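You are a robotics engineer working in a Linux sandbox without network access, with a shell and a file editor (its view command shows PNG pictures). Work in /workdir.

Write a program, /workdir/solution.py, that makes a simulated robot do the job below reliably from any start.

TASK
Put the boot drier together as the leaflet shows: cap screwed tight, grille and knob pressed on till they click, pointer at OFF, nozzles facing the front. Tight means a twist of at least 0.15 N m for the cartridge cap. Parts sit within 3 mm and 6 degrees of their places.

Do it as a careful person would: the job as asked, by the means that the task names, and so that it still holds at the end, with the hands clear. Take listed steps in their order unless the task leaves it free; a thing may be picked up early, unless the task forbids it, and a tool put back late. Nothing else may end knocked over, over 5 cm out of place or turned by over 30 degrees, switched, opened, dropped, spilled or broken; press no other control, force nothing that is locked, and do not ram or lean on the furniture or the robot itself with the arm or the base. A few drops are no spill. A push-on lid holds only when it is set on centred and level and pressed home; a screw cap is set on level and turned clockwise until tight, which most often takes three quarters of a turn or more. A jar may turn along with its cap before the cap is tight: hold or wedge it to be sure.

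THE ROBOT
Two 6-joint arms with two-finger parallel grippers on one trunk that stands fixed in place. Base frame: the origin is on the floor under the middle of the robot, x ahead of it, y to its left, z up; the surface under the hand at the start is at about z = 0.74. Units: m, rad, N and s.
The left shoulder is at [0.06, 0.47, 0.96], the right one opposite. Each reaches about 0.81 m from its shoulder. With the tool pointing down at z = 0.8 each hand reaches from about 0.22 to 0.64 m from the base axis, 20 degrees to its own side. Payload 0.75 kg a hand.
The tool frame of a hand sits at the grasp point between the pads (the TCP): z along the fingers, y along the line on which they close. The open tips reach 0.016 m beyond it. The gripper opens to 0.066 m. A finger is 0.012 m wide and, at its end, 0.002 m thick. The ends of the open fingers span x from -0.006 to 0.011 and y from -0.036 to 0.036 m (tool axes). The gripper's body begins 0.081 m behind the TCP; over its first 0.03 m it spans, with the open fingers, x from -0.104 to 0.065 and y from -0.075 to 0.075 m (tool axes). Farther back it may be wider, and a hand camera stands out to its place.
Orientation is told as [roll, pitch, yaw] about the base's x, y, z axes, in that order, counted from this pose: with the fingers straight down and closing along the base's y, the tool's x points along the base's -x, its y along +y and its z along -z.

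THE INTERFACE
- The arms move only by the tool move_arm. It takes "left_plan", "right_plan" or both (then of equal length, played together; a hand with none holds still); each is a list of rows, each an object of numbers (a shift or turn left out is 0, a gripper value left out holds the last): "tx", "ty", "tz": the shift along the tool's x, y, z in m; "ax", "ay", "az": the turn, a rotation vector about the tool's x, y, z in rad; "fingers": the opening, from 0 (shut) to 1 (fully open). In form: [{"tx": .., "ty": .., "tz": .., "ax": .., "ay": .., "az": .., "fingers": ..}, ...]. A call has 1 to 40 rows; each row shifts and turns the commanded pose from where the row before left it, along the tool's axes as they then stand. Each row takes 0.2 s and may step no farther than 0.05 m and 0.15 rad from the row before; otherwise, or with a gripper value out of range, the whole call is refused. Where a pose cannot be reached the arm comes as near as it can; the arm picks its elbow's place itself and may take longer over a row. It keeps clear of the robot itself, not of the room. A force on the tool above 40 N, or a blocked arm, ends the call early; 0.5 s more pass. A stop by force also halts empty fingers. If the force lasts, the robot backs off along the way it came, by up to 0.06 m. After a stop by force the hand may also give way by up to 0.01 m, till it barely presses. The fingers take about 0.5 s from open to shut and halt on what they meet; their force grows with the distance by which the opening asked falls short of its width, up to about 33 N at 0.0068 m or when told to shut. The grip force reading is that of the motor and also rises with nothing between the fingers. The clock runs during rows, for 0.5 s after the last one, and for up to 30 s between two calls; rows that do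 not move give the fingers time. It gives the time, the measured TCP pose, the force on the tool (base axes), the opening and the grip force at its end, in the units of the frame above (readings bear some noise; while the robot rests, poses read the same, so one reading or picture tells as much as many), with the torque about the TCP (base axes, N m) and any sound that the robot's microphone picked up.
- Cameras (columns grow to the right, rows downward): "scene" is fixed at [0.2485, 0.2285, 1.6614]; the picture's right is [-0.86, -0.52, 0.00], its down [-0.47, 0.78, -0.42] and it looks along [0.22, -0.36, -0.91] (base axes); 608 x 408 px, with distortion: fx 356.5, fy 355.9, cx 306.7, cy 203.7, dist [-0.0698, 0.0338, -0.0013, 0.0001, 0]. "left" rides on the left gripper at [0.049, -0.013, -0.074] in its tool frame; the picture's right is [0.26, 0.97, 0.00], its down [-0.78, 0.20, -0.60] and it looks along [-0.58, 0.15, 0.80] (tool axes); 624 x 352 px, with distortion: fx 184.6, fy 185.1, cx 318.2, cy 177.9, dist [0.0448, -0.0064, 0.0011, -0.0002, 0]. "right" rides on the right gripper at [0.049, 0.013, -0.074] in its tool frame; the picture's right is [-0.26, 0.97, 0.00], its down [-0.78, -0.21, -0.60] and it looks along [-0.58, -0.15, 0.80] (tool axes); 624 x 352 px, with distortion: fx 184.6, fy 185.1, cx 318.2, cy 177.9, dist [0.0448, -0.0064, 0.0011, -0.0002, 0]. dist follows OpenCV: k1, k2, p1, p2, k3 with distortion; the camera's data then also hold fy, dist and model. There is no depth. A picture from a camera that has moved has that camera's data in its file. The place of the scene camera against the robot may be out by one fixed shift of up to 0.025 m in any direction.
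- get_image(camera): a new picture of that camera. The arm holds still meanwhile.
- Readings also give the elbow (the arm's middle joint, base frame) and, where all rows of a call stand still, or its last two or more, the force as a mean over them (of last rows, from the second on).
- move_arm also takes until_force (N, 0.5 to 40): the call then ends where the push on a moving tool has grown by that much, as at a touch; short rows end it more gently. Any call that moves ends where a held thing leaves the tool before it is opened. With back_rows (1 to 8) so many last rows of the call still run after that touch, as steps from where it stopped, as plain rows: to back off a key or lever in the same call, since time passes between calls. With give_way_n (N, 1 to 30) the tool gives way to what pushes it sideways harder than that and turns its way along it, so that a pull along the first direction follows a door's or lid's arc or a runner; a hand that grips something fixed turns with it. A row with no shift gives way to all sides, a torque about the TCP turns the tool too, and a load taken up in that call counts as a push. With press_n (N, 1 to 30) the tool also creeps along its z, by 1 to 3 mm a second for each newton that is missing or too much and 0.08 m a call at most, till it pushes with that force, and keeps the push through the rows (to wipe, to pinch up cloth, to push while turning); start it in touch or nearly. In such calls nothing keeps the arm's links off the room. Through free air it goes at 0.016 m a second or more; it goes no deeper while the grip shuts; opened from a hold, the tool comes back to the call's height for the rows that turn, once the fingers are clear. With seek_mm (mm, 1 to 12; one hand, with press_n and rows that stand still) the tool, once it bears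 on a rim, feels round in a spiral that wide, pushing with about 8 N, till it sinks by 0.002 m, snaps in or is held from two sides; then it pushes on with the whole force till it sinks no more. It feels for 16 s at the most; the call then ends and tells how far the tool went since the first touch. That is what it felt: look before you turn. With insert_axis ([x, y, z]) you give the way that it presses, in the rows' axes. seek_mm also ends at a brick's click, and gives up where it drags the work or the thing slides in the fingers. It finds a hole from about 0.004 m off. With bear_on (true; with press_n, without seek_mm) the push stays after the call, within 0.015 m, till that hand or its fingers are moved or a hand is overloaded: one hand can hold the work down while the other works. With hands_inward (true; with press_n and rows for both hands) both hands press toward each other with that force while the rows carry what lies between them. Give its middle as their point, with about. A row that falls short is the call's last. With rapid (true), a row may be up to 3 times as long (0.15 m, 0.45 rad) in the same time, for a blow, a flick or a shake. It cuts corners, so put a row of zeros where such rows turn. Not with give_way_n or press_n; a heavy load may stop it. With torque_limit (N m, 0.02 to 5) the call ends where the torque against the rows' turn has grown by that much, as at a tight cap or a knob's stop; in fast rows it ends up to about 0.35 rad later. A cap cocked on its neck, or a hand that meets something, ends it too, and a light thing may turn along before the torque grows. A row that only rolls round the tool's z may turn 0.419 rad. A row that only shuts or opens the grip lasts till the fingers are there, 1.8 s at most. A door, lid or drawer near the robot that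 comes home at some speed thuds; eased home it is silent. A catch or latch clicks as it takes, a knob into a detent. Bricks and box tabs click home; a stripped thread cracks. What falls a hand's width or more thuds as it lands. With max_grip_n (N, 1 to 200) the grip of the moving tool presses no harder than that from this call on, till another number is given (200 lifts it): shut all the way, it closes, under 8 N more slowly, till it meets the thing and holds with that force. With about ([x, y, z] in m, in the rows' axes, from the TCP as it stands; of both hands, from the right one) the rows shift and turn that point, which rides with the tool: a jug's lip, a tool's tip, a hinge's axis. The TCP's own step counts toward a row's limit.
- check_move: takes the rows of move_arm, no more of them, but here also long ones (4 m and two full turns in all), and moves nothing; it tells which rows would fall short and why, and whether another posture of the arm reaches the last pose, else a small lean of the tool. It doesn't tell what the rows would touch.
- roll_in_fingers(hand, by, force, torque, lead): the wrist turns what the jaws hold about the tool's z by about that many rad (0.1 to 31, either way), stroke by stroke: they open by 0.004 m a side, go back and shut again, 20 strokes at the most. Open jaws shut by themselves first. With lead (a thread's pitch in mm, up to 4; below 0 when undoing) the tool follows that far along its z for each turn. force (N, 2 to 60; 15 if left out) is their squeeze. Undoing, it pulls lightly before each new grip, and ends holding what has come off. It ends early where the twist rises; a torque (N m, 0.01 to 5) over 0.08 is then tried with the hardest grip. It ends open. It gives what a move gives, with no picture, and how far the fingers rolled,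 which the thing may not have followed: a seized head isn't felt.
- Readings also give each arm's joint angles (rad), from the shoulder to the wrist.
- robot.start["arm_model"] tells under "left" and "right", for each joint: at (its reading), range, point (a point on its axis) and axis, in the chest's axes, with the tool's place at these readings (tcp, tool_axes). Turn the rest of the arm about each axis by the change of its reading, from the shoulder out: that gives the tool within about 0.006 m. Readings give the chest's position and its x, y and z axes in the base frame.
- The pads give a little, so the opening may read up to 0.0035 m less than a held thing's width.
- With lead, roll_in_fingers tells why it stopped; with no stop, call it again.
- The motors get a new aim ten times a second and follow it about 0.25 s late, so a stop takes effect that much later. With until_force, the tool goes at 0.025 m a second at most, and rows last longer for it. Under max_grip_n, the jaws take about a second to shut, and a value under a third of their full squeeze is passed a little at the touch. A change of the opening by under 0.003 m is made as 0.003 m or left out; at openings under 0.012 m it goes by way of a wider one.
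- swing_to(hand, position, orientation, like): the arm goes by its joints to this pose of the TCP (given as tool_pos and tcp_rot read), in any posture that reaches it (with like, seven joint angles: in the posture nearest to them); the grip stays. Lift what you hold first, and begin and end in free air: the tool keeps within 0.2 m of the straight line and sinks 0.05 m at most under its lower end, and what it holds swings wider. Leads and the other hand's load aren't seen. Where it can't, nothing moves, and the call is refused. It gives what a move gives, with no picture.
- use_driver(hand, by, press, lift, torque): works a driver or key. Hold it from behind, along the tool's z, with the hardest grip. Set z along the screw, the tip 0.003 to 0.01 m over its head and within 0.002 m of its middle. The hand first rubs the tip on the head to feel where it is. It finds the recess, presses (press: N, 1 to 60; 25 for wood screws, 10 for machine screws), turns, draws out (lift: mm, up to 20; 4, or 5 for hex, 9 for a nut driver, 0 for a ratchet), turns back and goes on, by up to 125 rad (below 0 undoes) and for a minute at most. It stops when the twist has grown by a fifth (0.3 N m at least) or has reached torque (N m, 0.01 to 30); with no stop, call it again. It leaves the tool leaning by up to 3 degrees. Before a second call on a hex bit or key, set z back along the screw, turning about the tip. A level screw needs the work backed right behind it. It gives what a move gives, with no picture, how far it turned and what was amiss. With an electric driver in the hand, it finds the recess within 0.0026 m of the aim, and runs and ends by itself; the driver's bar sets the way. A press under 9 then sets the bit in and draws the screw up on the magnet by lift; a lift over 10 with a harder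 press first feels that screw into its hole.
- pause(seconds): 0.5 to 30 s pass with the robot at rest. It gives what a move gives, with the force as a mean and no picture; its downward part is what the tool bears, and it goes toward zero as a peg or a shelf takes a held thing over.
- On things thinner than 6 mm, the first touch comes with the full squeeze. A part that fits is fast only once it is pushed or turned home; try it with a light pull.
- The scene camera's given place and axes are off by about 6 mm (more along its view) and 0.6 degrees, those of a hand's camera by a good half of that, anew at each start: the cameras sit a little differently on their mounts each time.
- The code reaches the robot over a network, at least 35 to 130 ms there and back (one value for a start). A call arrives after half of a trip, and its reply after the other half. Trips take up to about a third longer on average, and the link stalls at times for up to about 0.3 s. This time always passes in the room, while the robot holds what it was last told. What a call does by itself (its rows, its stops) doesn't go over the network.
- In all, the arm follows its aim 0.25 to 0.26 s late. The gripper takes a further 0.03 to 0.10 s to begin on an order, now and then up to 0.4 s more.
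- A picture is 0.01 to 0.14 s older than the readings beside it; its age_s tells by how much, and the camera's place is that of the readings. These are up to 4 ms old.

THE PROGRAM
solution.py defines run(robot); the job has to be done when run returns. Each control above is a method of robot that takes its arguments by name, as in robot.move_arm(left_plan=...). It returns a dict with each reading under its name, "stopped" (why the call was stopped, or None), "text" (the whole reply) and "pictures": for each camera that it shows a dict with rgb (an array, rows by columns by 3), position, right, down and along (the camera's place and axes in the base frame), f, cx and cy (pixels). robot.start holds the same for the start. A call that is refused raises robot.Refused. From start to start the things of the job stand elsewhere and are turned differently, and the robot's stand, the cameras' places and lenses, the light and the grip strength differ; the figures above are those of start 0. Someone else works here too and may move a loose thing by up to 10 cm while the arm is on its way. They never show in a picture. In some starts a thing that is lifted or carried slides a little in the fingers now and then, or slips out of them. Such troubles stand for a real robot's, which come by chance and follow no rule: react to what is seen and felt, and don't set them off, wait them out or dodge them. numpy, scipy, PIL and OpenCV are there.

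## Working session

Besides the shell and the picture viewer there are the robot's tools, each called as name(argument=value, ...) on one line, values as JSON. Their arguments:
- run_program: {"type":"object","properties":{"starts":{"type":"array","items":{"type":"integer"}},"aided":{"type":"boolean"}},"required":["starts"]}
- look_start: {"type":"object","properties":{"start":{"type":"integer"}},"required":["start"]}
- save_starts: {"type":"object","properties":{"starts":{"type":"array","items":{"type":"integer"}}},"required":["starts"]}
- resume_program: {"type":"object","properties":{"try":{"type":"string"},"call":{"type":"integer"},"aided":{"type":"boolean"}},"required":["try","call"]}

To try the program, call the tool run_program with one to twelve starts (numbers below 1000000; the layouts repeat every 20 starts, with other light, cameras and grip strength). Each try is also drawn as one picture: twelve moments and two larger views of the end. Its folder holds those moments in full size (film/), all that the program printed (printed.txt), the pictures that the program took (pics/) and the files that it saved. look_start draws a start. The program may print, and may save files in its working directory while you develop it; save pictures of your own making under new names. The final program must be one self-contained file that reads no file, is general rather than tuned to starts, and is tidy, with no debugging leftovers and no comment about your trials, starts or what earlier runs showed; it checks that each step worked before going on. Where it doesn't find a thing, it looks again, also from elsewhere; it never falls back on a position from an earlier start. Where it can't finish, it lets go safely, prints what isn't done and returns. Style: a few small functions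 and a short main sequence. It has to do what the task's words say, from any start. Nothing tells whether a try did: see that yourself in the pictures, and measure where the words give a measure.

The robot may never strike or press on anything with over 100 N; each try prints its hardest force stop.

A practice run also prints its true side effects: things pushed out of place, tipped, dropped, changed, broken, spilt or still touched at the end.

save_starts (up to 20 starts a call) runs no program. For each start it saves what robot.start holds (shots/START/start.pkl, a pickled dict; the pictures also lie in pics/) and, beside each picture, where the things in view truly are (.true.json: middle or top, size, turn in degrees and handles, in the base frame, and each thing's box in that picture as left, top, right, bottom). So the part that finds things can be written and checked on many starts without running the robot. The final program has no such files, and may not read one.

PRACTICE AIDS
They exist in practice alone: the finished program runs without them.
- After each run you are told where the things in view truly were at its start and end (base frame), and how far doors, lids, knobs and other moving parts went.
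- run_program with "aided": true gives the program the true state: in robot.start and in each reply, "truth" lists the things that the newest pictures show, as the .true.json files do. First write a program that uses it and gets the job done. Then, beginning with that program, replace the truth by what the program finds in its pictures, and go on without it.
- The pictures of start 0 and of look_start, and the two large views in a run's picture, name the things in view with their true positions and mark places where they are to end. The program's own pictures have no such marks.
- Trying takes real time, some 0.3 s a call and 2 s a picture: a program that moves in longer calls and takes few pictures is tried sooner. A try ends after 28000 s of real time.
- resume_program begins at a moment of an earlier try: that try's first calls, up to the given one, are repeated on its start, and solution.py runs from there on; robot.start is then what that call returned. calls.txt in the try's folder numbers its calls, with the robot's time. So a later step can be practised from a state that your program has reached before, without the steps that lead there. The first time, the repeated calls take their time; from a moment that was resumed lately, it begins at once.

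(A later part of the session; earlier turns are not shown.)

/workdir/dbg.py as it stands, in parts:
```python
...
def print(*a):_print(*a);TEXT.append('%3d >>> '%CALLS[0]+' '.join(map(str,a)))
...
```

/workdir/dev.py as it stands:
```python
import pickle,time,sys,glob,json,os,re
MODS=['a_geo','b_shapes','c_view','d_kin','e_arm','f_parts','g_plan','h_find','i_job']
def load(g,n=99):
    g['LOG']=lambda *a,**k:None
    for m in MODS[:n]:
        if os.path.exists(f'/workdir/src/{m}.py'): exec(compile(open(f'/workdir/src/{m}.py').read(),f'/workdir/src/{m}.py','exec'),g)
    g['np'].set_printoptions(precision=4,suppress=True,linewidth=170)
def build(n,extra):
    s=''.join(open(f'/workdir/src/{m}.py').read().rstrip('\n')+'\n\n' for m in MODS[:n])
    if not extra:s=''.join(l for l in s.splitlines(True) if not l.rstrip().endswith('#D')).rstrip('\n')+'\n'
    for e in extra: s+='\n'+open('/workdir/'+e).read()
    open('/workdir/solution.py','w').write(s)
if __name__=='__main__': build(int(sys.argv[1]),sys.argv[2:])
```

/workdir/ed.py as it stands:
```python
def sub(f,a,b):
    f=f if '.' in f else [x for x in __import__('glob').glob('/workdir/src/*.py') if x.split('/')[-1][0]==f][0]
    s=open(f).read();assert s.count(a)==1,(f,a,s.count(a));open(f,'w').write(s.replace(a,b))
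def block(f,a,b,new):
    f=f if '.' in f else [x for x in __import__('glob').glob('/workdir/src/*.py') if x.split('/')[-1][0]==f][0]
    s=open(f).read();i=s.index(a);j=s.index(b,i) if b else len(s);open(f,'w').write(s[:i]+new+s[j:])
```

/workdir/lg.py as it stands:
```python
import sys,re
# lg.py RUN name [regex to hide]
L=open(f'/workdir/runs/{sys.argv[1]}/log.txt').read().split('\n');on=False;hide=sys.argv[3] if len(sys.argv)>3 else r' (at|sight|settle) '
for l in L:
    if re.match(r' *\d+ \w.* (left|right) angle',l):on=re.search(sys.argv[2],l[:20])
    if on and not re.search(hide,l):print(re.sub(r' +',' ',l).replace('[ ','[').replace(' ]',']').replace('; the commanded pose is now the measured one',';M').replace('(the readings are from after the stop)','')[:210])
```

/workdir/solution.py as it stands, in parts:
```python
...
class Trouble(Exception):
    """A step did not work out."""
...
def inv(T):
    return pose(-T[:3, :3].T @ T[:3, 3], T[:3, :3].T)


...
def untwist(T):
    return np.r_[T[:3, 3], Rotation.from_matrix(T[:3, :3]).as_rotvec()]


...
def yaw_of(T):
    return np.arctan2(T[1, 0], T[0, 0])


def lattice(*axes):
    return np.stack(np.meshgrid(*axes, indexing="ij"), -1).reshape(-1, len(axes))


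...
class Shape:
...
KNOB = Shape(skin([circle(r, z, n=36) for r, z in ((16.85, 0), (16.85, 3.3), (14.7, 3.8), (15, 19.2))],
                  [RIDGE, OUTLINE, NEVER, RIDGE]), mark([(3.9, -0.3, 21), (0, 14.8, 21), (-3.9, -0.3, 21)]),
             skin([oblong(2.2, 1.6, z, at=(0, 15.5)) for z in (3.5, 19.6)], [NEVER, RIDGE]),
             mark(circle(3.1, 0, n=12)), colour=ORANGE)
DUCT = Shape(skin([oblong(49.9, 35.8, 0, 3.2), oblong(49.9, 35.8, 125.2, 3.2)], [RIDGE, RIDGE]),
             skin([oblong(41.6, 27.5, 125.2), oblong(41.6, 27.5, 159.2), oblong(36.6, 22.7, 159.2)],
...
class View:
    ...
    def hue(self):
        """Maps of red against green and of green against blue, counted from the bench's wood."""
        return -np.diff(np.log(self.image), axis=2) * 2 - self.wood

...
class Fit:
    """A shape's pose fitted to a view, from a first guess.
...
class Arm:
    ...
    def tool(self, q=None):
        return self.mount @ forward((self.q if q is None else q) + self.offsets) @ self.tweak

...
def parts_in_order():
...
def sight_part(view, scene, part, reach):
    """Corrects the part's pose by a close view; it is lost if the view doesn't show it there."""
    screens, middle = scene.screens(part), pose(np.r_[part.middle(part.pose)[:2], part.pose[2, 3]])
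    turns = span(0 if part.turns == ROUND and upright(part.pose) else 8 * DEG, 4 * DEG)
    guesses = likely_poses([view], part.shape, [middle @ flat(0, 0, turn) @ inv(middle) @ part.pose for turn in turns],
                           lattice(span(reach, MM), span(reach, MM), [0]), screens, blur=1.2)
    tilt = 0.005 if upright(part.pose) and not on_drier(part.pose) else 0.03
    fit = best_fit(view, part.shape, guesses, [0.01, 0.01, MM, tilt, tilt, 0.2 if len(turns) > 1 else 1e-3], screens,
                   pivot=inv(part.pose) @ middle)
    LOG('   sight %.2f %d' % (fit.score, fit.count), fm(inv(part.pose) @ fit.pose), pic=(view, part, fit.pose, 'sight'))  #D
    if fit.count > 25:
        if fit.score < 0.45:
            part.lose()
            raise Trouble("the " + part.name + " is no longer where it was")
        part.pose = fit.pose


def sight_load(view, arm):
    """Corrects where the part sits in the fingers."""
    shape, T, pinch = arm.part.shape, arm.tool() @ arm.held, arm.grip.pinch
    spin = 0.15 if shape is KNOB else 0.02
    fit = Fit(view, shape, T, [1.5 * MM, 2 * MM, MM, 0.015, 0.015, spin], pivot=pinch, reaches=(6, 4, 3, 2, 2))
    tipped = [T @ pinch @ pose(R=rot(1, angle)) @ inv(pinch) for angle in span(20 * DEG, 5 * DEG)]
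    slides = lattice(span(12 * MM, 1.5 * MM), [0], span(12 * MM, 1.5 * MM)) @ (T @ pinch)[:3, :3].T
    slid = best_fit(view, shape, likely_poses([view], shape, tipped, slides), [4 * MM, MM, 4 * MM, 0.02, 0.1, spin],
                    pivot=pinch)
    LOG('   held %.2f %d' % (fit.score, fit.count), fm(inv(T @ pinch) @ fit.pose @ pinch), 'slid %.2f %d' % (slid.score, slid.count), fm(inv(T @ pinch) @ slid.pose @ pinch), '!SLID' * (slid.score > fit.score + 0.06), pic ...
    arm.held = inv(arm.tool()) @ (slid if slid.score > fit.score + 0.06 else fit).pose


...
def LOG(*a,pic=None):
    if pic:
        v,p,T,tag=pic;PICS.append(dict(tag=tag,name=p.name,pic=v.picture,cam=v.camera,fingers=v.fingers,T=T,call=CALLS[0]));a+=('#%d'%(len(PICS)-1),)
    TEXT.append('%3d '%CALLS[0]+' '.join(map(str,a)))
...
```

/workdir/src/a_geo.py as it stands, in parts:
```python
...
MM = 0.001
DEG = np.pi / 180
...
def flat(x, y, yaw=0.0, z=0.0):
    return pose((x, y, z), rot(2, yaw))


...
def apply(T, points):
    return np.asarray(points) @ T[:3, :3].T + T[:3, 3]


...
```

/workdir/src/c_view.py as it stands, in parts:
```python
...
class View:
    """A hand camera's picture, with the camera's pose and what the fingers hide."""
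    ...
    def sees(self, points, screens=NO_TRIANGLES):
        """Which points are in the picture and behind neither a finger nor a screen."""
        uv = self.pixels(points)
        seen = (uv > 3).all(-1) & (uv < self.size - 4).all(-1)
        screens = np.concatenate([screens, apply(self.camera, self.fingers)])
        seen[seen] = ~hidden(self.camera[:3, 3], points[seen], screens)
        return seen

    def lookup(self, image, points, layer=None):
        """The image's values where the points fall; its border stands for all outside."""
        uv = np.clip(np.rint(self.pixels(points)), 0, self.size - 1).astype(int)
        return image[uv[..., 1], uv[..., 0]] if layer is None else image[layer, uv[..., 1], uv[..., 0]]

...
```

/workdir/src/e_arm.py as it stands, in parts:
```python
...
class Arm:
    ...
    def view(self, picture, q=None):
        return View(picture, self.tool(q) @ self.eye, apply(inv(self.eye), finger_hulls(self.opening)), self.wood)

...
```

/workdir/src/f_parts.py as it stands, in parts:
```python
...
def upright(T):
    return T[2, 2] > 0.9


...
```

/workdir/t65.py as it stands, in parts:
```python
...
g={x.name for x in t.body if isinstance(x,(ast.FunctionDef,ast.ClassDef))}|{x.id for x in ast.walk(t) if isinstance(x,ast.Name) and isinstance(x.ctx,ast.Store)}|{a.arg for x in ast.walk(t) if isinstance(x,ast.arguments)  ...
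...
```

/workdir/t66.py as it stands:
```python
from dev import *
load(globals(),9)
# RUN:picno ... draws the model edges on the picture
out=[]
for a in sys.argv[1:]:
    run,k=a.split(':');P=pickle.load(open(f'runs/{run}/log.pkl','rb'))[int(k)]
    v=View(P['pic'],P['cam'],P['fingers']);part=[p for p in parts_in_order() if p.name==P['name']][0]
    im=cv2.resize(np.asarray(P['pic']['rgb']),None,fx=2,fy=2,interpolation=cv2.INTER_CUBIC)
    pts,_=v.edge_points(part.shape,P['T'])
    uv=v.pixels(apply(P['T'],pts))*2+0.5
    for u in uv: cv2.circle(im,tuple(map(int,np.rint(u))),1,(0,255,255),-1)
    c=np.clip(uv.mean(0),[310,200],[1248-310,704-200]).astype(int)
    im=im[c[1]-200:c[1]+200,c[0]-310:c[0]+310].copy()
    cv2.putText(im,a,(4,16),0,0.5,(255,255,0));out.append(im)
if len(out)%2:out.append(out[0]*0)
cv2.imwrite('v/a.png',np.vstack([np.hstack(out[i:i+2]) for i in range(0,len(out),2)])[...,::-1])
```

```bash
cd /workdir && python3 lg.py 039_start262 knob 'drier| at ' | head -90
```

```text
207 knob right angle 150 w 32 h 10 aside 0 ahead 0 lean -22 open 48 cost 0.5 to [97.2 -44. 61. 0.]
209 arrive [1.7 -0.1 3.]
210 sight 0.61 100 [-1.5 0.2 0.1 -0. 0. -10.1] #38
212 sight 0.66 110 [0.1 -0.5 0.3 -0. -0. -5.1] #39
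214 sight 0.55 118 [0.3 -0.1 0.5 -0. 0. -5.8] #40
216 sight 0.57 130 [0.2 -0.2 -0.1 -0. -0. -0.8] #41
217 settle [-0.3 1.2 -0.3]
218 shut 30.0 of 31.5
220 arrive [2.3 -4.5 -0.8]
221 held 0.49 133 [-0.3 0.1 0.2 -0.1 0.3 2.1] slid 0.62 133 [-0.2 -0.7 -1.7 1.3 3.3 5.7] !SLID #42
223 held 0.57 135 [-0. 0.1 -0.1 0.4 -0.1 3.2] slid 0.61 136 [-0. 0.1 0. 0.9 -0.6 -0.6] #43
224 settle [-1.2 0. 1.6]
225 settle [2.5 -0.3 -0.3]
226 settle [-0.6 1.8 0.7]
227 settle [2.6 -1.1 -3.1]
229 dip [-0.4 0.7 -3.] [-0.8, -2.0, 6.4]
230 held 0.59 136 [0. 0. 0.2 0.3 -0.1 3.7] slid 0.63 137 [0.1 0.1 0.4 1.3 -1.3 -3.9] #44
230 askew 4.0 [-0.2 0.5 6. -0. 0.3 4.]
232 held 0.61 137 [0. 0.1 0. 0.3 -0.2 1.4] slid 0.64 135 [0.1 0.3 0.9 1.1 -1.8 -3.] #45
232 askew 1.6 [-0.2 -0.3 4. -0.4 0.6 1.6]
234 held 0.61 136 [0.1 0. -0.1 0.2 -0.1 2.3] slid 0.64 137 [0. 0.1 0.4 0.8 -1.7 -2.6] #46
234 askew 2.5 [-0.3 -0.5 3.1 -0.5 0.6 2.5]
236 press 6 [91.4 -39. 84.8] [0.2, 0.3, 13.2] False
238 held 0.62 137 [-0. 0. 0.2 0.4 0.2 -2.4] slid 0.65 137 [0. -0. 0.3 0.4 1. -2.8] #47
238 askew -2.6 [-0.3 -0.2 -0.9 -1.1 0.7 -2.6]
240 held 0.63 135 [0. 0. 0.1 0.1 0.2 -2.5] slid 0.65 136 [0.1 -0. 0. 0.1 0.8 -2.] #48
240 askew -3.0 [-0.2 -0.4 -0.8 -1.5 0.7 -3.]
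242 held 0.61 139 [-0. 0. 0. 0.1 0. 2.2] slid 0.63 138 [0. -0. -0.1 0. 0.5 2.2] #49
242 askew 2.1 [-0.2 -0.4 -0.9 -1.7 0.9 2.1]
244 press 12 [91. -39. 84.3] [-2.1, -2.8, 16.8] False
247 on top right angle 30 w 0 h 28 aside 0 ahead 0 lean 0 open 0
248 arrive [-0.1 0.5 -1.6]
249 after 0.71 109 [-0.3 0.2 0. -0.1 0.1 -1.6] other 0.72 110 [-0.4 0.1 -0.2 -0.2 0.3 -2.3] #50
251 settle [-0.4 0.1 4.3]
252 settle [1.1 0.8 -0.3]
253 settle [-0.3 0.4 -0.9]
253 from [98.3 -42.2 103.5]
254 press 14 [97.1 -41.7 99.1] [-2.6, -4.1, 17.1] False
255 press 22 [97. -41.7 99.1] [-1.6, -5.0, 23.9] False
256 press 30 [97.1 -41.5 98.9] [-4.2, -6.9, 33.8] False
258 shove [98.4 -43. 99.3] [-5.5, -8.7, 27.6] False
261 after 0.66 99 [-0.5 0.3 0.4 -0.1 0.3 1.2] other 0.67 100 [-1. 0.2 2.6 -0.6 0.4 -1.5] #51
261 >>> Trying again: the knob doesn't click
261 knob right angle 180 w 32 h 10 aside 0 ahead 0 lean 0 open 48 cost 0.0 to [97.2 -44. 61. 0.]
263 arrive [0.5 0.1 2.8]
264 sight 0.71 106 [0.9 -0.3 0.7 -0.6 -0.9 3.8] #52
266 sight 0.68 118 [-0.5 0.3 0.6 -0. 0. 4.5] #53
268 sight 0.69 129 [0.6 -0.1 0.3 0.4 -0.1 10.4] #54
270 sight 0.73 143 [0.2 0.2 0.1 -0.1 -0.2 12.8] #55
271 settle [-0.7 0.3 1.5]
272 shut 30.4 of 31.5
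274 arrive [0.3 0.5 -0.5]
275 held 0.64 143 [0.2 0.1 -0.3 -0. 0. 1.2] slid 0.65 142 [0.3 0.1 -0.6 -0.1 0.1 1.7] #56
277 held 0.65 144 [0. -0. -0. -0.2 0. 2.5] slid 0.65 144 [0. -0. -0. -0.2 0. -0.8] #57
278 settle [-0.2 -1.6 -1.5]
279 settle [1.2 1. 0.7]
280 settle [0.5 0.2 1.5]
281 dip [-1.3 0.7 -1.7] [0.9, 3.0, 16.3]
282 [move_arm] the right tool went since the first touch: [-0.0003, -0.0009, -0.0068] / stopped in row 3 (right hand): it sank and bears again, or is held from two sides;M
282 seek [-0.4 0.4 -8.4]
283 held 0.65 140 [0.1 0.1 0. 0.4 1. 0.3] slid 0.67 142 [-0. 0. 0.2 0.4 1.7 -0.] #58
283 seen in [-0.5 0.4 0.7 -0.1 -0.1 0.8]
284 held 0.66 142 [-0.1 -0. 0. 0.1 0.4 0.4] slid 0.68 143 [-0.2 -0. 0.1 -0.1 0.7 0.2] #59
284 askew 1.2 [-0.4 0.5 0.8 -0.2 -0.5 1.2]
285 press 6 [94.5 -42.6 87.2] [-3.8, -4.2, 13.7] False
287 held 0.66 143 [-0. 0. 0.1 -0. 0. -0.] slid 0.66 145 [-0.1 -0. 0.1 -0.1 0.1 -0.9] #60
287 askew 1.1 [-0.5 0.5 0.7 -0.2 -0.5 1.1]
288 press 12 [94.5 -42.6 87.] [-5.3, -7.5, 15.3] False
291 on top right angle 30 w 0 h 28 aside 0 ahead 0 lean 0 open 0
292 arrive [-1.1 -0.9 1.4]
293 after 0.69 109 [-0.6 0.2 0.1 -0.2 -0. -0.9] other 0.71 109 [-0.6 0.2 -0.5 -0.9 -0. 2.4] #61
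295 settle [1.2 0.4 1.8]
296 settle [-0. -0.5 -0.8]
296 from [97.8 -42.8 103.7]
297 press 14 [96.5 -41.1 99.3] [-0.8, -2.4, 17.9] False
298 press 22 [96.5 -41.1 99.3] [-1.2, -4.4, 25.1] False
299 press 30 [96.4 -40.9 99.2] [-3.9, -7.2, 35.2] False
301 shove [97.5 -42.5 99.2] [-3.4, -5.7, 24.7] False
304 after 0.63 97 [-0.3 0.1 0.3 -0.1 0.3 0.9] other 0.65 99 [-0.7 -0.1 2.1 -0.4 0.7 0.6] #62
304 >>> Trying again: the knob doesn't click
304 knob right angle 195 w 32 h 10 aside 0 ahead 0 lean 0 open 48 cost 0.0 to [97.2 -44. 61. 0.]
306 arrive [-0.9 2.1 4.4]
307 sight 0.71 104 [0.3 0.3 0.7 0.1 -0.8 -6.6] #63
309 sight 0.69 117 [0.4 -0.2 0.5 -0.2 -0. 10.6] #64
311 sight 0.72 129 [0.3 0.4 0.4 0.2 -0.2 -0.6] #65
313 sight 0.69 149 [0.1 -0.2 0.2 -0.1 0.1 8.7] #66
314 settle [0.5 -0. 0.]
315 shut 29.6 of 31.5
317 arrive [-0. -0.1 2.6]
318 held 0.57 143 [0.1 -0.1 -0.9 0.2 0.1 5.7] slid 0.67 138 [1. -0.1 -2.2 0.1 5. 3.8] !SLID #67Traceback (most recent call last):
  File "/workdir/lg.py", line 6, in <module>
    if on and not re.search(hide,l):print(re.sub(r' +',' ',l).replace('[ ','[').replace(' ]',']').replace('; the commanded pose is now the measured one',';M').replace('(the readings are from after the stop)','')[:210])
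                                    ~~~~~^^^^^^^^^^^^^^^^^^^^^^^^^^^^^^^^^^^^^^^^^^^^^^^^^^^^^^^^^^^^^^^^^^^^^^^^^^^^^^^^^^^^^^^^^^^^^^^^^^^^^^^^^^^^^^^^^^^^^^^^^^^^^^^^^^^^^^^^^^^^^^^^^^^^^^^^^^^^^^^^^^^^^^^^^^^^^^^^^
BrokenPipeError: [Errno 32] Broken pipe
```

```bash
cd /workdir && python3 t66.py 039_start262:38 039_start262:41 039_start262:43 039_start262:50 039_start262:55 039_start262:61 
```

```text
(no output)
```

View /workdir/v/a.png

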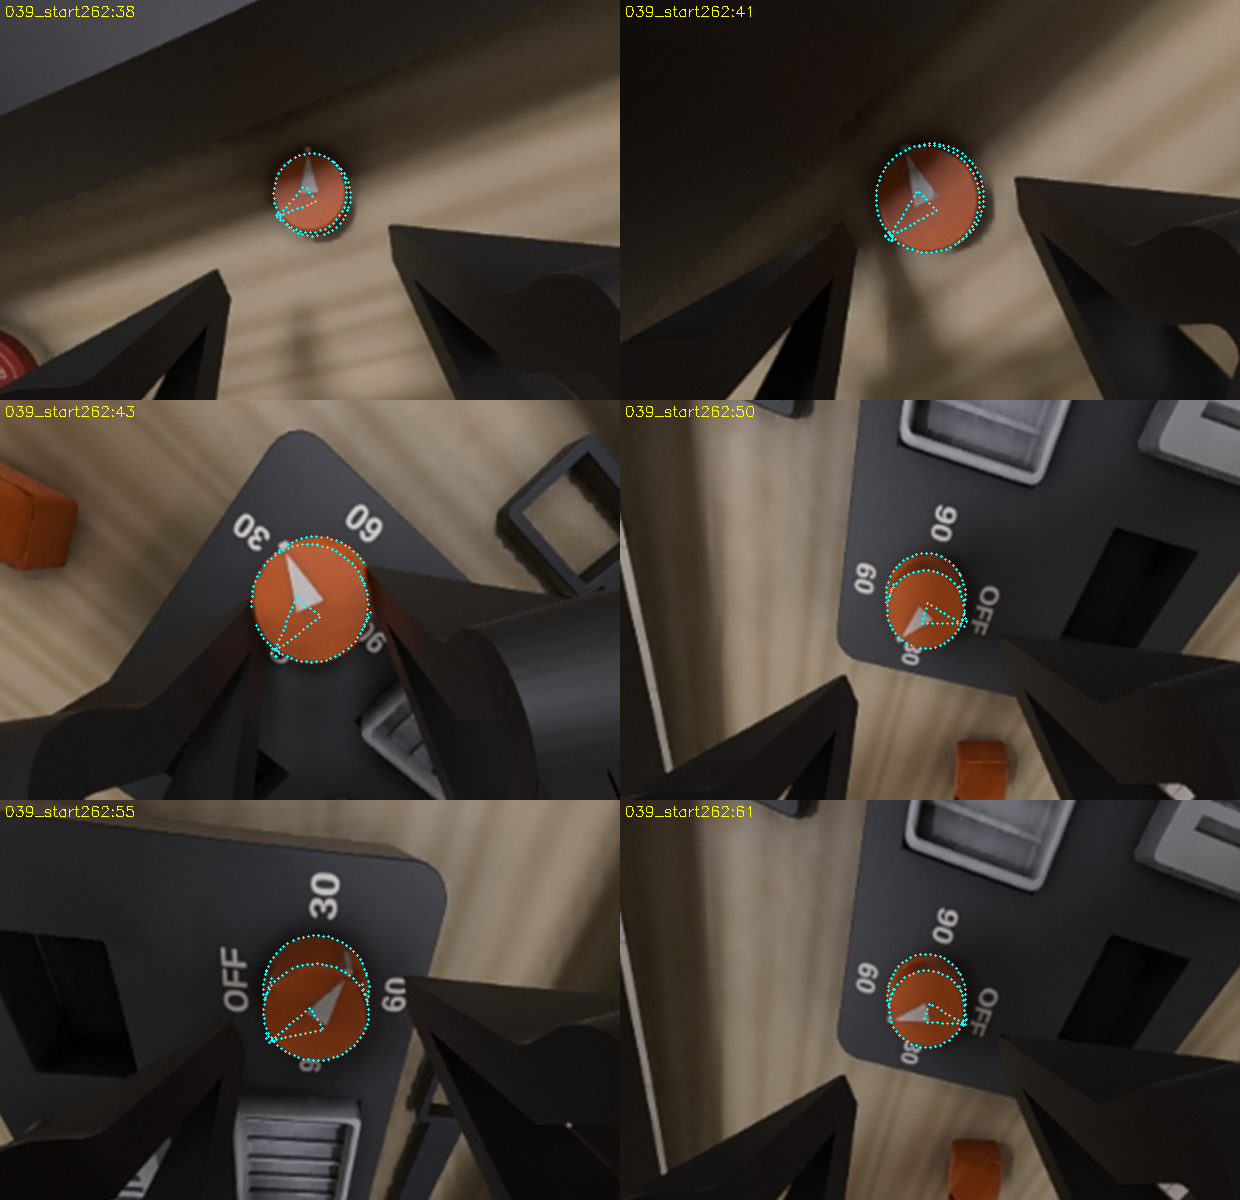

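```bash
cd /workdir; ls -la runs/*/log.pkl 2>/dev/null | awk '{print $5/1e6, $9}' | tail -40; ls runs/*/log.pkl | wc -l; sed -n 76,92p src/i_job.py | cut -c1-130
```

```text
32.5278 runs/025_start120/log.pkl
5e-06 runs/028_start141/log.pkl
23.8981 runs/030_start152/log.pkl
16.5959 runs/030_start159/log.pkl
16.5959 runs/030_start160/log.pkl
35.1832 runs/032_start182/log.pkl
17.2597 runs/032_start186/log.pkl
28.5449 runs/032_start188/log.pkl
7.96615 runs/032_start189/log.pkl
23.2342 runs/033_start194/log.pkl
30.5364 runs/033_start195/log.pkl
139.405 runs/039_start262/log.pkl
12
    scene.mark_area()


def sight_part(view, scene, part, reach):
    """Corrects the part's pose by a close view; it is lost if the view doesn't show it there."""
    screens, middle = scene.screens(part), pose(np.r_[part.middle(part.pose)[:2], part.pose[2, 3]])
    turns = span(0 if part.turns == ROUND and upright(part.pose) else 8 * DEG, 4 * DEG)
    guesses = likely_poses([view], part.shape, [middle @ flat(0, 0, turn) @ inv(middle) @ part.pose for turn in turns],
                           lattice(span(reach, MM), span(reach, MM), [0]), screens, blur=1.2)
    tilt = 0.005 if upright(part.pose) and not on_drier(part.pose) else 0.03
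    fit = best_fit(view, part.shape, guesses, [0.01, 0.01, MM, tilt, tilt, 0.2 if len(turns) > 1 else 1e-3], screens,
                   pivot=inv(part.pose) @ middle)
    LOG('   sight %.2f %d' % (fit.score, fit.count), fm(inv(part.pose) @ fit.pose), pic=(view, part, fit.pose, 'sight'))  #D
    if fit.count > 25:
        if fit.score < 0.45:
            part.lose()
            raise Trouble("the " + part.name + " is no longer where it was")
```

```bash
cd /workdir && cat > t75.py <<'EOF'
from dev import *
load(globals(),9)
PO = np.array([(x, y, 20.5) for y in (3,4.5,6,7.5,9) for x in (0,)]) * MM
def paleness(view,T):
    P=np.array([apply(T@flat(0,0,y*DEG),PO) for y in range(0,360,5)])
    seen=view.sees(P.reshape(-1,3)).reshape(P.shape[:2])
    return (view.lookup(view.image[...,2],P)).mean(1),seen
rows=[]
for f in sorted(glob.glob('runs/*/log.pkl')):
    try:L=pickle.load(open(f,'rb'))
    except Exception as e: continue
    for k,P in enumerate(L):
        if P['name']!='knob':continue
        v=View(P['pic'],P['cam'],P['fingers'])
        if not upright(P['T']): print(f[5:17],k,'not upright');continue
        p,seen=paleness(v,P['T'])
        b=p.argmax();far=np.abs((np.arange(72)-b+36)%72-36)>9
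        rows.append((f[5:17],k,P['tag'],(b*5+180)%360-180,p.max(),p[0],np.median(p),p[far].max(),seen.mean()))
    del L
for r in rows:
    if '039' not in r[0] or r[1]<62 or r[1]%6==0 or abs(r[3])<30: print('%s %3d %-6s yaw %4d max %.1f at0 %.1f med %.1f far %.1f seen %.2f'%r)
EOF
python3 t75.py
```

```text
032_start182 51 not upright
032_start182 52 not upright
032_start188 42 not upright
032_start182  47 sight  yaw    0 max 11.6 at0 11.6 med 9.6 far 9.9 seen 1.00
032_start182  48 sight  yaw    0 max 11.9 at0 11.9 med 9.7 far 10.0 seen 1.00
032_start182  49 sight  yaw    0 max 11.5 at0 11.5 med 9.5 far 10.2 seen 1.00
032_start182  50 sight  yaw   -5 max 11.1 at0 11.0 med 9.2 far 9.8 seen 1.00
032_start188  38 sight  yaw    0 max 14.8 at0 14.8 med 9.0 far 10.3 seen 1.00
032_start188  39 sight  yaw    5 max 15.1 at0 15.1 med 8.9 far 10.4 seen 1.00
032_start188  40 sight  yaw    0 max 15.3 at0 15.3 med 9.2 far 10.4 seen 1.00
032_start188  41 sight  yaw    0 max 15.4 at0 15.4 med 9.0 far 10.5 seen 1.00
039_start262  38 sight  yaw -115 max 10.8 at0 9.0 med 9.0 far 9.2 seen 1.00
039_start262  39 sight  yaw -120 max 11.1 at0 9.1 med 9.2 far 9.3 seen 1.00
039_start262  40 sight  yaw -110 max 10.6 at0 8.6 med 8.7 far 9.1 seen 1.00
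039_start262  41 sight  yaw -110 max 10.1 at0 8.2 med 8.4 far 8.7 seen 1.00
039_start262  42 held   yaw -110 max 13.4 at0 6.4 med 7.6 far 8.4 seen 1.00
039_start262  43 held   yaw -120 max 13.8 at0 6.8 med 7.8 far 9.7 seen 1.00
039_start262  44 held   yaw -125 max 13.5 at0 6.6 med 7.6 far 9.5 seen 1.00
039_start262  45 held   yaw -125 max 14.0 at0 6.9 med 7.9 far 9.9 seen 1.00
039_start262  46 held   yaw -130 max 13.4 at0 6.7 med 7.6 far 9.5 seen 1.00
039_start262  47 held   yaw -125 max 13.7 at0 6.7 med 7.5 far 9.4 seen 1.00
039_start262  48 held   yaw -125 max 13.7 at0 6.6 med 7.4 far 9.5 seen 1.00
039_start262  49 held   yaw -125 max 14.2 at0 6.8 med 7.6 far 10.1 seen 1.00
039_start262  50 after  yaw -120 max 12.3 at0 5.3 med 6.5 far 7.8 seen 1.00
039_start262  51 after  yaw -120 max 13.5 at0 5.7 med 7.5 far 8.8 seen 1.00
039_start262  52 sight  yaw -120 max 13.2 at0 6.1 med 7.3 far 8.3 seen 1.00
039_start262  53 sight  yaw -130 max 12.8 at0 5.3 med 6.2 far 7.6 seen 1.00
039_start262  54 sight  yaw -140 max 11.6 at0 5.2 med 6.0 far 6.8 seen 1.00
039_start262  55 sight  yaw -155 max 10.2 at0 4.8 med 5.4 far 6.1 seen 1.00
039_start262  56 held   yaw -155 max 8.5 at0 4.7 med 5.4 far 5.7 seen 1.00
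039_start262  57 held   yaw -155 max 8.5 at0 4.8 med 5.5 far 5.9 seen 1.00
039_start262  58 held   yaw -150 max 8.8 at0 4.8 med 5.5 far 5.9 seen 1.00
039_start262  59 held   yaw -155 max 8.6 at0 4.6 med 5.4 far 5.8 seen 1.00
039_start262  60 held   yaw -150 max 8.5 at0 4.5 med 5.3 far 5.7 seen 1.00
039_start262  61 after  yaw -150 max 11.8 at0 4.9 med 6.3 far 7.4 seen 1.00
039_start262  66 sight  yaw -160 max 10.5 at0 4.7 med 5.7 far 6.5 seen 1.00
039_start262  72 held   yaw -170 max 9.3 at0 4.9 med 5.1 far 6.1 seen 1.00
039_start262  78 sight  yaw -180 max 11.5 at0 5.0 med 5.9 far 6.8 seen 1.00
039_start262  84 after  yaw  175 max 13.1 at0 5.4 med 6.9 far 8.5 seen 1.00
039_start262  90 held   yaw -175 max 10.0 at0 4.8 med 5.5 far 6.5 seen 1.00
039_start262  96 after  yaw -170 max 12.7 at0 5.1 med 6.6 far 7.9 seen 1.00
039_start262 102 held   yaw -165 max 10.3 at0 4.9 med 5.6 far 6.3 seen 1.00
039_start262 108 held   yaw  175 max 10.0 at0 4.7 med 5.3 far 6.0 seen 1.00
039_start262 114 sight  yaw  170 max 11.1 at0 5.5 med 6.1 far 7.2 seen 1.00
039_start262 120 after  yaw  165 max 13.1 at0 5.4 med 6.8 far 8.3 seen 1.00
039_start262 126 held   yaw  155 max 12.8 at0 5.5 med 6.3 far 7.7 seen 1.00
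039_start262 132 sight  yaw  145 max 13.3 at0 6.3 med 7.6 far 9.0 seen 1.00
039_start262 138 held   yaw  105 max 10.2 at0 5.0 med 5.7 far 6.8 seen 1.00
039_start262 144 sight  yaw   80 max 13.2 at0 7.5 med 7.5 far 8.3 seen 1.00
039_start262 150 held   yaw   60 max 12.8 at0 8.5 med 6.1 far 8.6 seen 1.00
039_start262 156 after  yaw   75 max 12.2 at0 6.9 med 7.4 far 8.6 seen 1.00
039_start262 162 held   yaw   20 max 10.9 at0 7.9 med 6.9 far 7.7 seen 1.00
039_start262 163 held   yaw   10 max 10.7 at0 9.8 med 6.2 far 6.9 seen 1.00
039_start262 164 held   yaw    0 max 10.1 at0 10.1 med 5.6 far 6.6 seen 1.00
039_start262 165 held   yaw    0 max 10.1 at0 10.1 med 5.5 far 6.4 seen 1.00
039_start262 166 held   yaw    0 max 9.6 at0 9.6 med 5.3 far 6.1 seen 1.00
039_start262 167 after  yaw    0 max 11.5 at0 11.5 med 6.4 far 7.2 seen 1.00
039_start262 168 after  yaw    0 max 12.1 at0 12.1 med 7.5 far 8.2 seen 1.00
```

```bash
cd /workdir && sed -i 's/(view.lookup(view.image\[...,2\],P)).mean(1)/-10*(view.lookup(view.hue().sum(2),P)).mean(1)/' t75.py && python3 t75.py | awk 'NR%2==0 || /032/ || / 16[0-9] /'
```

```text
032_start182 51 not upright
032_start182 52 not upright
032_start188 42 not upright
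032_start182  47 sight  yaw    0 max -0.5 at0 -0.5 med -7.0 far -5.8 seen 1.00
032_start182  48 sight  yaw    0 max -0.3 at0 -0.3 med -7.3 far -6.0 seen 1.00
032_start182  49 sight  yaw    0 max -0.3 at0 -0.3 med -7.0 far -6.1 seen 1.00
032_start182  50 sight  yaw    0 max -0.0 at0 -0.0 med -7.4 far -5.6 seen 1.00
032_start188  38 sight  yaw    0 max -0.3 at0 -0.3 med -9.1 far -6.6 seen 1.00
032_start188  39 sight  yaw   -5 max -0.3 at0 -0.3 med -9.1 far -7.8 seen 1.00
032_start188  40 sight  yaw    0 max -0.1 at0 -0.1 med -9.3 far -7.9 seen 1.00
032_start188  41 sight  yaw    0 max 0.0 at0 0.0 med -9.4 far -8.0 seen 1.00
039_start262  38 sight  yaw -115 max -0.7 at0 -7.5 med -7.2 far -5.9 seen 1.00
039_start262  40 sight  yaw -110 max -0.5 at0 -7.5 med -7.3 far -6.3 seen 1.00
039_start262  42 held   yaw -110 max -0.1 at0 -13.2 med -10.6 far -9.5 seen 1.00
039_start262  44 held   yaw -125 max -0.1 at0 -12.7 med -11.1 far -7.2 seen 1.00
039_start262  46 held   yaw -130 max -0.1 at0 -12.8 med -11.0 far -7.3 seen 1.00
039_start262  48 held   yaw -125 max -0.1 at0 -13.3 med -11.3 far -7.7 seen 1.00
039_start262  50 after  yaw -120 max -0.9 at0 -15.8 med -12.8 far -9.9 seen 1.00
039_start262  52 sight  yaw -120 max -0.8 at0 -14.7 med -12.5 far -10.2 seen 1.00
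039_start262  54 sight  yaw -140 max -0.9 at0 -16.4 med -14.0 far -12.1 seen 1.00
039_start262  56 held   yaw -150 max -1.2 at0 -15.0 med -12.7 far -10.2 seen 1.00
039_start262  58 held   yaw -155 max -1.2 at0 -14.6 med -12.7 far -10.3 seen 1.00
039_start262  60 held   yaw -155 max -1.2 at0 -14.9 med -12.5 far -10.3 seen 1.00
039_start262  66 sight  yaw -160 max -0.8 at0 -16.0 med -13.0 far -10.8 seen 1.00
039_start262  78 sight  yaw -180 max -1.0 at0 -16.8 med -14.2 far -12.1 seen 1.00
039_start262  90 held   yaw -175 max -0.9 at0 -15.2 med -12.6 far -10.1 seen 1.00
039_start262 102 held   yaw -165 max -0.7 at0 -14.8 med -13.1 far -10.6 seen 1.00
039_start262 114 sight  yaw  170 max -0.7 at0 -14.4 med -12.3 far -9.8 seen 1.00
039_start262 120 after  yaw  160 max -0.8 at0 -16.2 med -12.7 far -9.6 seen 1.00
039_start262 126 held   yaw  160 max -0.3 at0 -14.5 med -12.6 far -10.7 seen 1.00
039_start262 138 held   yaw  105 max -0.7 at0 -14.2 med -11.6 far -9.0 seen 1.00
039_start262 150 held   yaw   60 max -0.2 at0 -8.8 med -14.5 far -8.4 seen 1.00
039_start262 162 held   yaw   20 max -0.6 at0 -6.7 med -10.4 far -8.8 seen 1.00
039_start262 163 held   yaw   10 max -0.6 at0 -2.0 med -11.0 far -9.4 seen 1.00
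039_start262 164 held   yaw    0 max -0.7 at0 -0.7 med -11.8 far -9.0 seen 1.00
039_start262 165 held   yaw    0 max -0.8 at0 -0.8 med -12.2 far -10.0 seen 1.00
039_start262 166 held   yaw    0 max -0.9 at0 -0.9 med -12.2 far -9.9 seen 1.00
039_start262 167 after  yaw    0 max -1.1 at0 -1.1 med -13.2 far -11.2 seen 1.00
039_start262 168 after  yaw    0 max -1.3 at0 -1.3 med -11.7 far -10.2 seen 1.00
```

```bash
cd /workdir && cat > e40.py <<'EOF'
from ed import *
sub('b', '''DUCT = Shape(''', '''POINTER = lattice([0], np.linspace(3, 9, 5), [20.5]) * MM  # points on the knob's pale pointer
DUCT = Shape(''')
sub('i', '''def sight_part(view, scene, part, reach):
''', '''def pointed(view, part, T):
    """The part's pose T; for the knob, turned to where its pale pointer shows, if that is clearly elsewhere."""
    poses = [T @ flat(0, 0, turn) for turn in np.arange(0, 360, 5) * DEG]
    points = np.array([apply(turned, POINTER) for turned in poses])
    if part.shape is not KNOB or not upright(T) or not view.sees(points.reshape(-1, 3)).all():
        return T
    pale = -view.lookup(view.hue().sum(2), points).mean(1)
    LOG('   pointer %d by %.2f' % (pale.argmax() * 5, pale.max() - pale[0]))  #D
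    return poses[pale.argmax()] if pale.max() > pale[0] + 0.35 else T


def sight_part(view, scene, part, reach):
''')
sub('i', '''            raise Trouble("the " + part.name + " is no longer where it was")
        part.pose = fit.pose
''', '''            raise Trouble("the " + part.name + " is no longer where it was")
        before, part.pose = part.pose, pointed(view, part, fit.pose)
        if abs(yaw_of(inv(before) @ part.pose)) > 25 * DEG:
            raise Trouble("the " + part.name + " points another way")
''')
sub('i', '''    arm.held = inv(arm.tool()) @ (slid if slid.score > fit.score + 0.06 else fit).pose
''', '''    arm.held = inv(arm.tool()) @ pointed(view, arm.part, (slid if slid.score > fit.score + 0.06 else fit).pose)
''')
sub('i', '''    part.pose = fit.pose
    return untwist(inv(home) @ fit.pose) if''', '''    part.pose = pointed(view, part, fit.pose)
    return untwist(inv(home) @ part.pose) if''')
EOF
python3 e40.py && python3 dev.py 9 && python3 t65.py; awk 'length>120' solution.py; cat > t76.py <<'EOF'
from dev import *
load(globals(),9)
L=pickle.load(open('runs/039_start262/log.pkl','rb'))
part=[p for p in parts_in_order() if p.name=='knob'][0]
for k in (38,41,43,50,55,61,150,162,163,164,168):
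    P=L[k];v=View(P['pic'],P['cam'],P['fingers'])
    T=pointed(v,part,P['T'])
    f=Fit(v,KNOB,T,[2*MM]*3+[.01,.01,.15]);g=Fit(v,KNOB,P['T'],[2*MM]*3+[.01,.01,.15])
    print(k,'turn %.0f'%(yaw_of(inv(P['T'])@T)/DEG),'then fit %.1f score %.2f (was %.2f)'%(yaw_of(inv(T)@f.pose)/DEG,f.score,g.score))
EOF
python3 t76.py; python3 lg.py 039_start262 knob 'drier| at ' | tail -42
```

```text
unused run
route 31 lines
tour 27 lines
coloured_like unused {'layer'}
undefined set()
38 turn -115 then fit -4.7 score 0.73 (was 0.61)
41 turn -110 then fit 0.3 score 0.71 (was 0.57)
43 turn -120 then fit -0.7 score 0.71 (was 0.59)
50 turn -120 then fit 1.2 score 0.88 (was 0.71)
55 turn -155 then fit 3.8 score 0.83 (was 0.72)
61 turn -150 then fit -1.6 score 0.88 (was 0.71)
150 turn 60 then fit 4.9 score 0.55 (was 0.47)
162 turn 20 then fit 1.6 score 0.74 (was 0.62)
163 turn 0 then fit 8.5 score 0.79 (was 0.79)
164 turn 0 then fit 0.4 score 0.76 (was 0.76)
168 turn 0 then fit -0.4 score 0.82 (was 0.82)
655 press 22 [96.9 -41.6 98.8] [-3.8, -3.5, 26.1] False
656 press 30 [96.9 -41.6 98.7] [-4.2, -4.6, 33.1] False
658 shove [98.4 -42.8 98.9] [-4.8, -8.5, 25.2] False
661 after 0.68 97 [0. -0.2 0.2 -0.1 0.4 0.3] other 0.69 100 [-0.3 -0.4 0.9 -0.4 1.1 -0.9] #156
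661 >>> Trying again: the knob doesn't click
661 knob right angle 255 w 32 h 10 aside 0 ahead 0 lean 0 open 48 cost 0.0 to [97.2 -44. 61. 0.]
663 arrive [-2.3 -1. 2.]
664 sight 0.64 114 [0.1 -0.1 0.1 0.1 -1. 13.5] #157
666 sight 0.60 124 [0.1 0.6 0.7 0.8 -0.2 11.1] #158
668 sight 0.62 133 [-0. 0.2 -0.1 0.1 0.2 9.5] #159
670 sight 0.63 160 [0.1 0.1 0.5 -0.1 0.5 8.5] #160
671 settle [-0.6 0.5 2.]
672 shut 30.0 of 31.5
674 arrive [-2.1 0.1 2.4]
675 held 0.53 160 [0.1 -0. -0.1 -0.1 0.2 4.5] slid 0.54 158 [0.1 -0.1 -0.1 -0.4 0.3 2.4] #161
677 held 0.60 160 [-0.1 0. 0.2 -0.1 0. 9.1] slid 0.61 161 [-0.1 0. 0.3 -0.2 -0.1 4.7] #162
678 settle [2. -0.1 -0.9]
679 settle [2.7 -0.4 -3.]
680 settle [0.1 -0.7 1.4]
681 dip [0.5 0.2 -6.8] [1.0, 2.0, 4.6]
682 held 0.67 157 [-0.1 0.1 0.3 0.2 0. 12.8] slid 0.66 158 [-0.1 0.1 0.4 0.3 0. 12.6] #163
682 askew 13.1 [0.3 0.2 2.9 -0.1 -0.2 13.1]
684 held 0.72 156 [-0. 0.1 0.2 -0.1 0. 8.7] slid 0.74 156 [-0.1 0.1 0.2 -0.1 -0. 8.2] #164
684 askew 8.8 [0.7 0. 1.7 -0.1 -0.3 8.8]
686 held 0.71 156 [-0. -0. -0. -0. 0.1 -0.2] slid 0.72 156 [-0. -0. 0.1 0. 0. -0.4] #165
686 askew -0.5 [0.6 0. 1.6 0. -0.4 -0.5]
687 press 6 [95.3 -43.5 87.2] [0.0, -1.1, 13.0] False
689 held 0.74 156 [-0. 0. 0. 0. 0.2 0.] slid 0.77 156 [0. -0. -0.1 -0.2 0.6 -0.1] #166
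689 askew -0.5 [0.2 0.4 1.5 0.3 -0.3 -0.5]
690 press 12 [95.2 -43.5 87.1] [-0.9, -3.0, 16.7] False
693 on top right angle 30 w 0 h 28 aside 0 ahead 0 lean 0 open 0
694 arrive [0.1 0.2 -0.9]
695 after 0.86 110 [-0.4 -0.1 -0.1 -0.1 0. 0.6] other 0.88 109 [-0.3 -0.1 -0.9 -0.2 0.3 0.3] #167
697 settle [-2. -0.6 3.3]
698 settle [1.2 1.4 -1.3]
699 settle [1.9 -0.2 -0.7]
700 settle [-0.3 -0.6 -0.3]
700 from [97.4 -43.5 104.1]
701 press 14 [96.1 -42.3 98.9] [-2.3, -2.7, 20.4] False
702 [move_arm] heard: snap
702 press 22 [96.5 -42.2 98.2] [-4.3, -7.1, 27.0] True
706 after 0.81 98 [-0.3 0. 0.1 -0.1 0.1 0.9] other 0.82 99 [-0.3 -0. -0.5 -0.4 0.6 0.7] #168
```

```bash
cd /workdir && rm -rf src_v13 && cp -r src src_v13 && python3 dev.py 9 dbg.py
```

```text
(no output)
```

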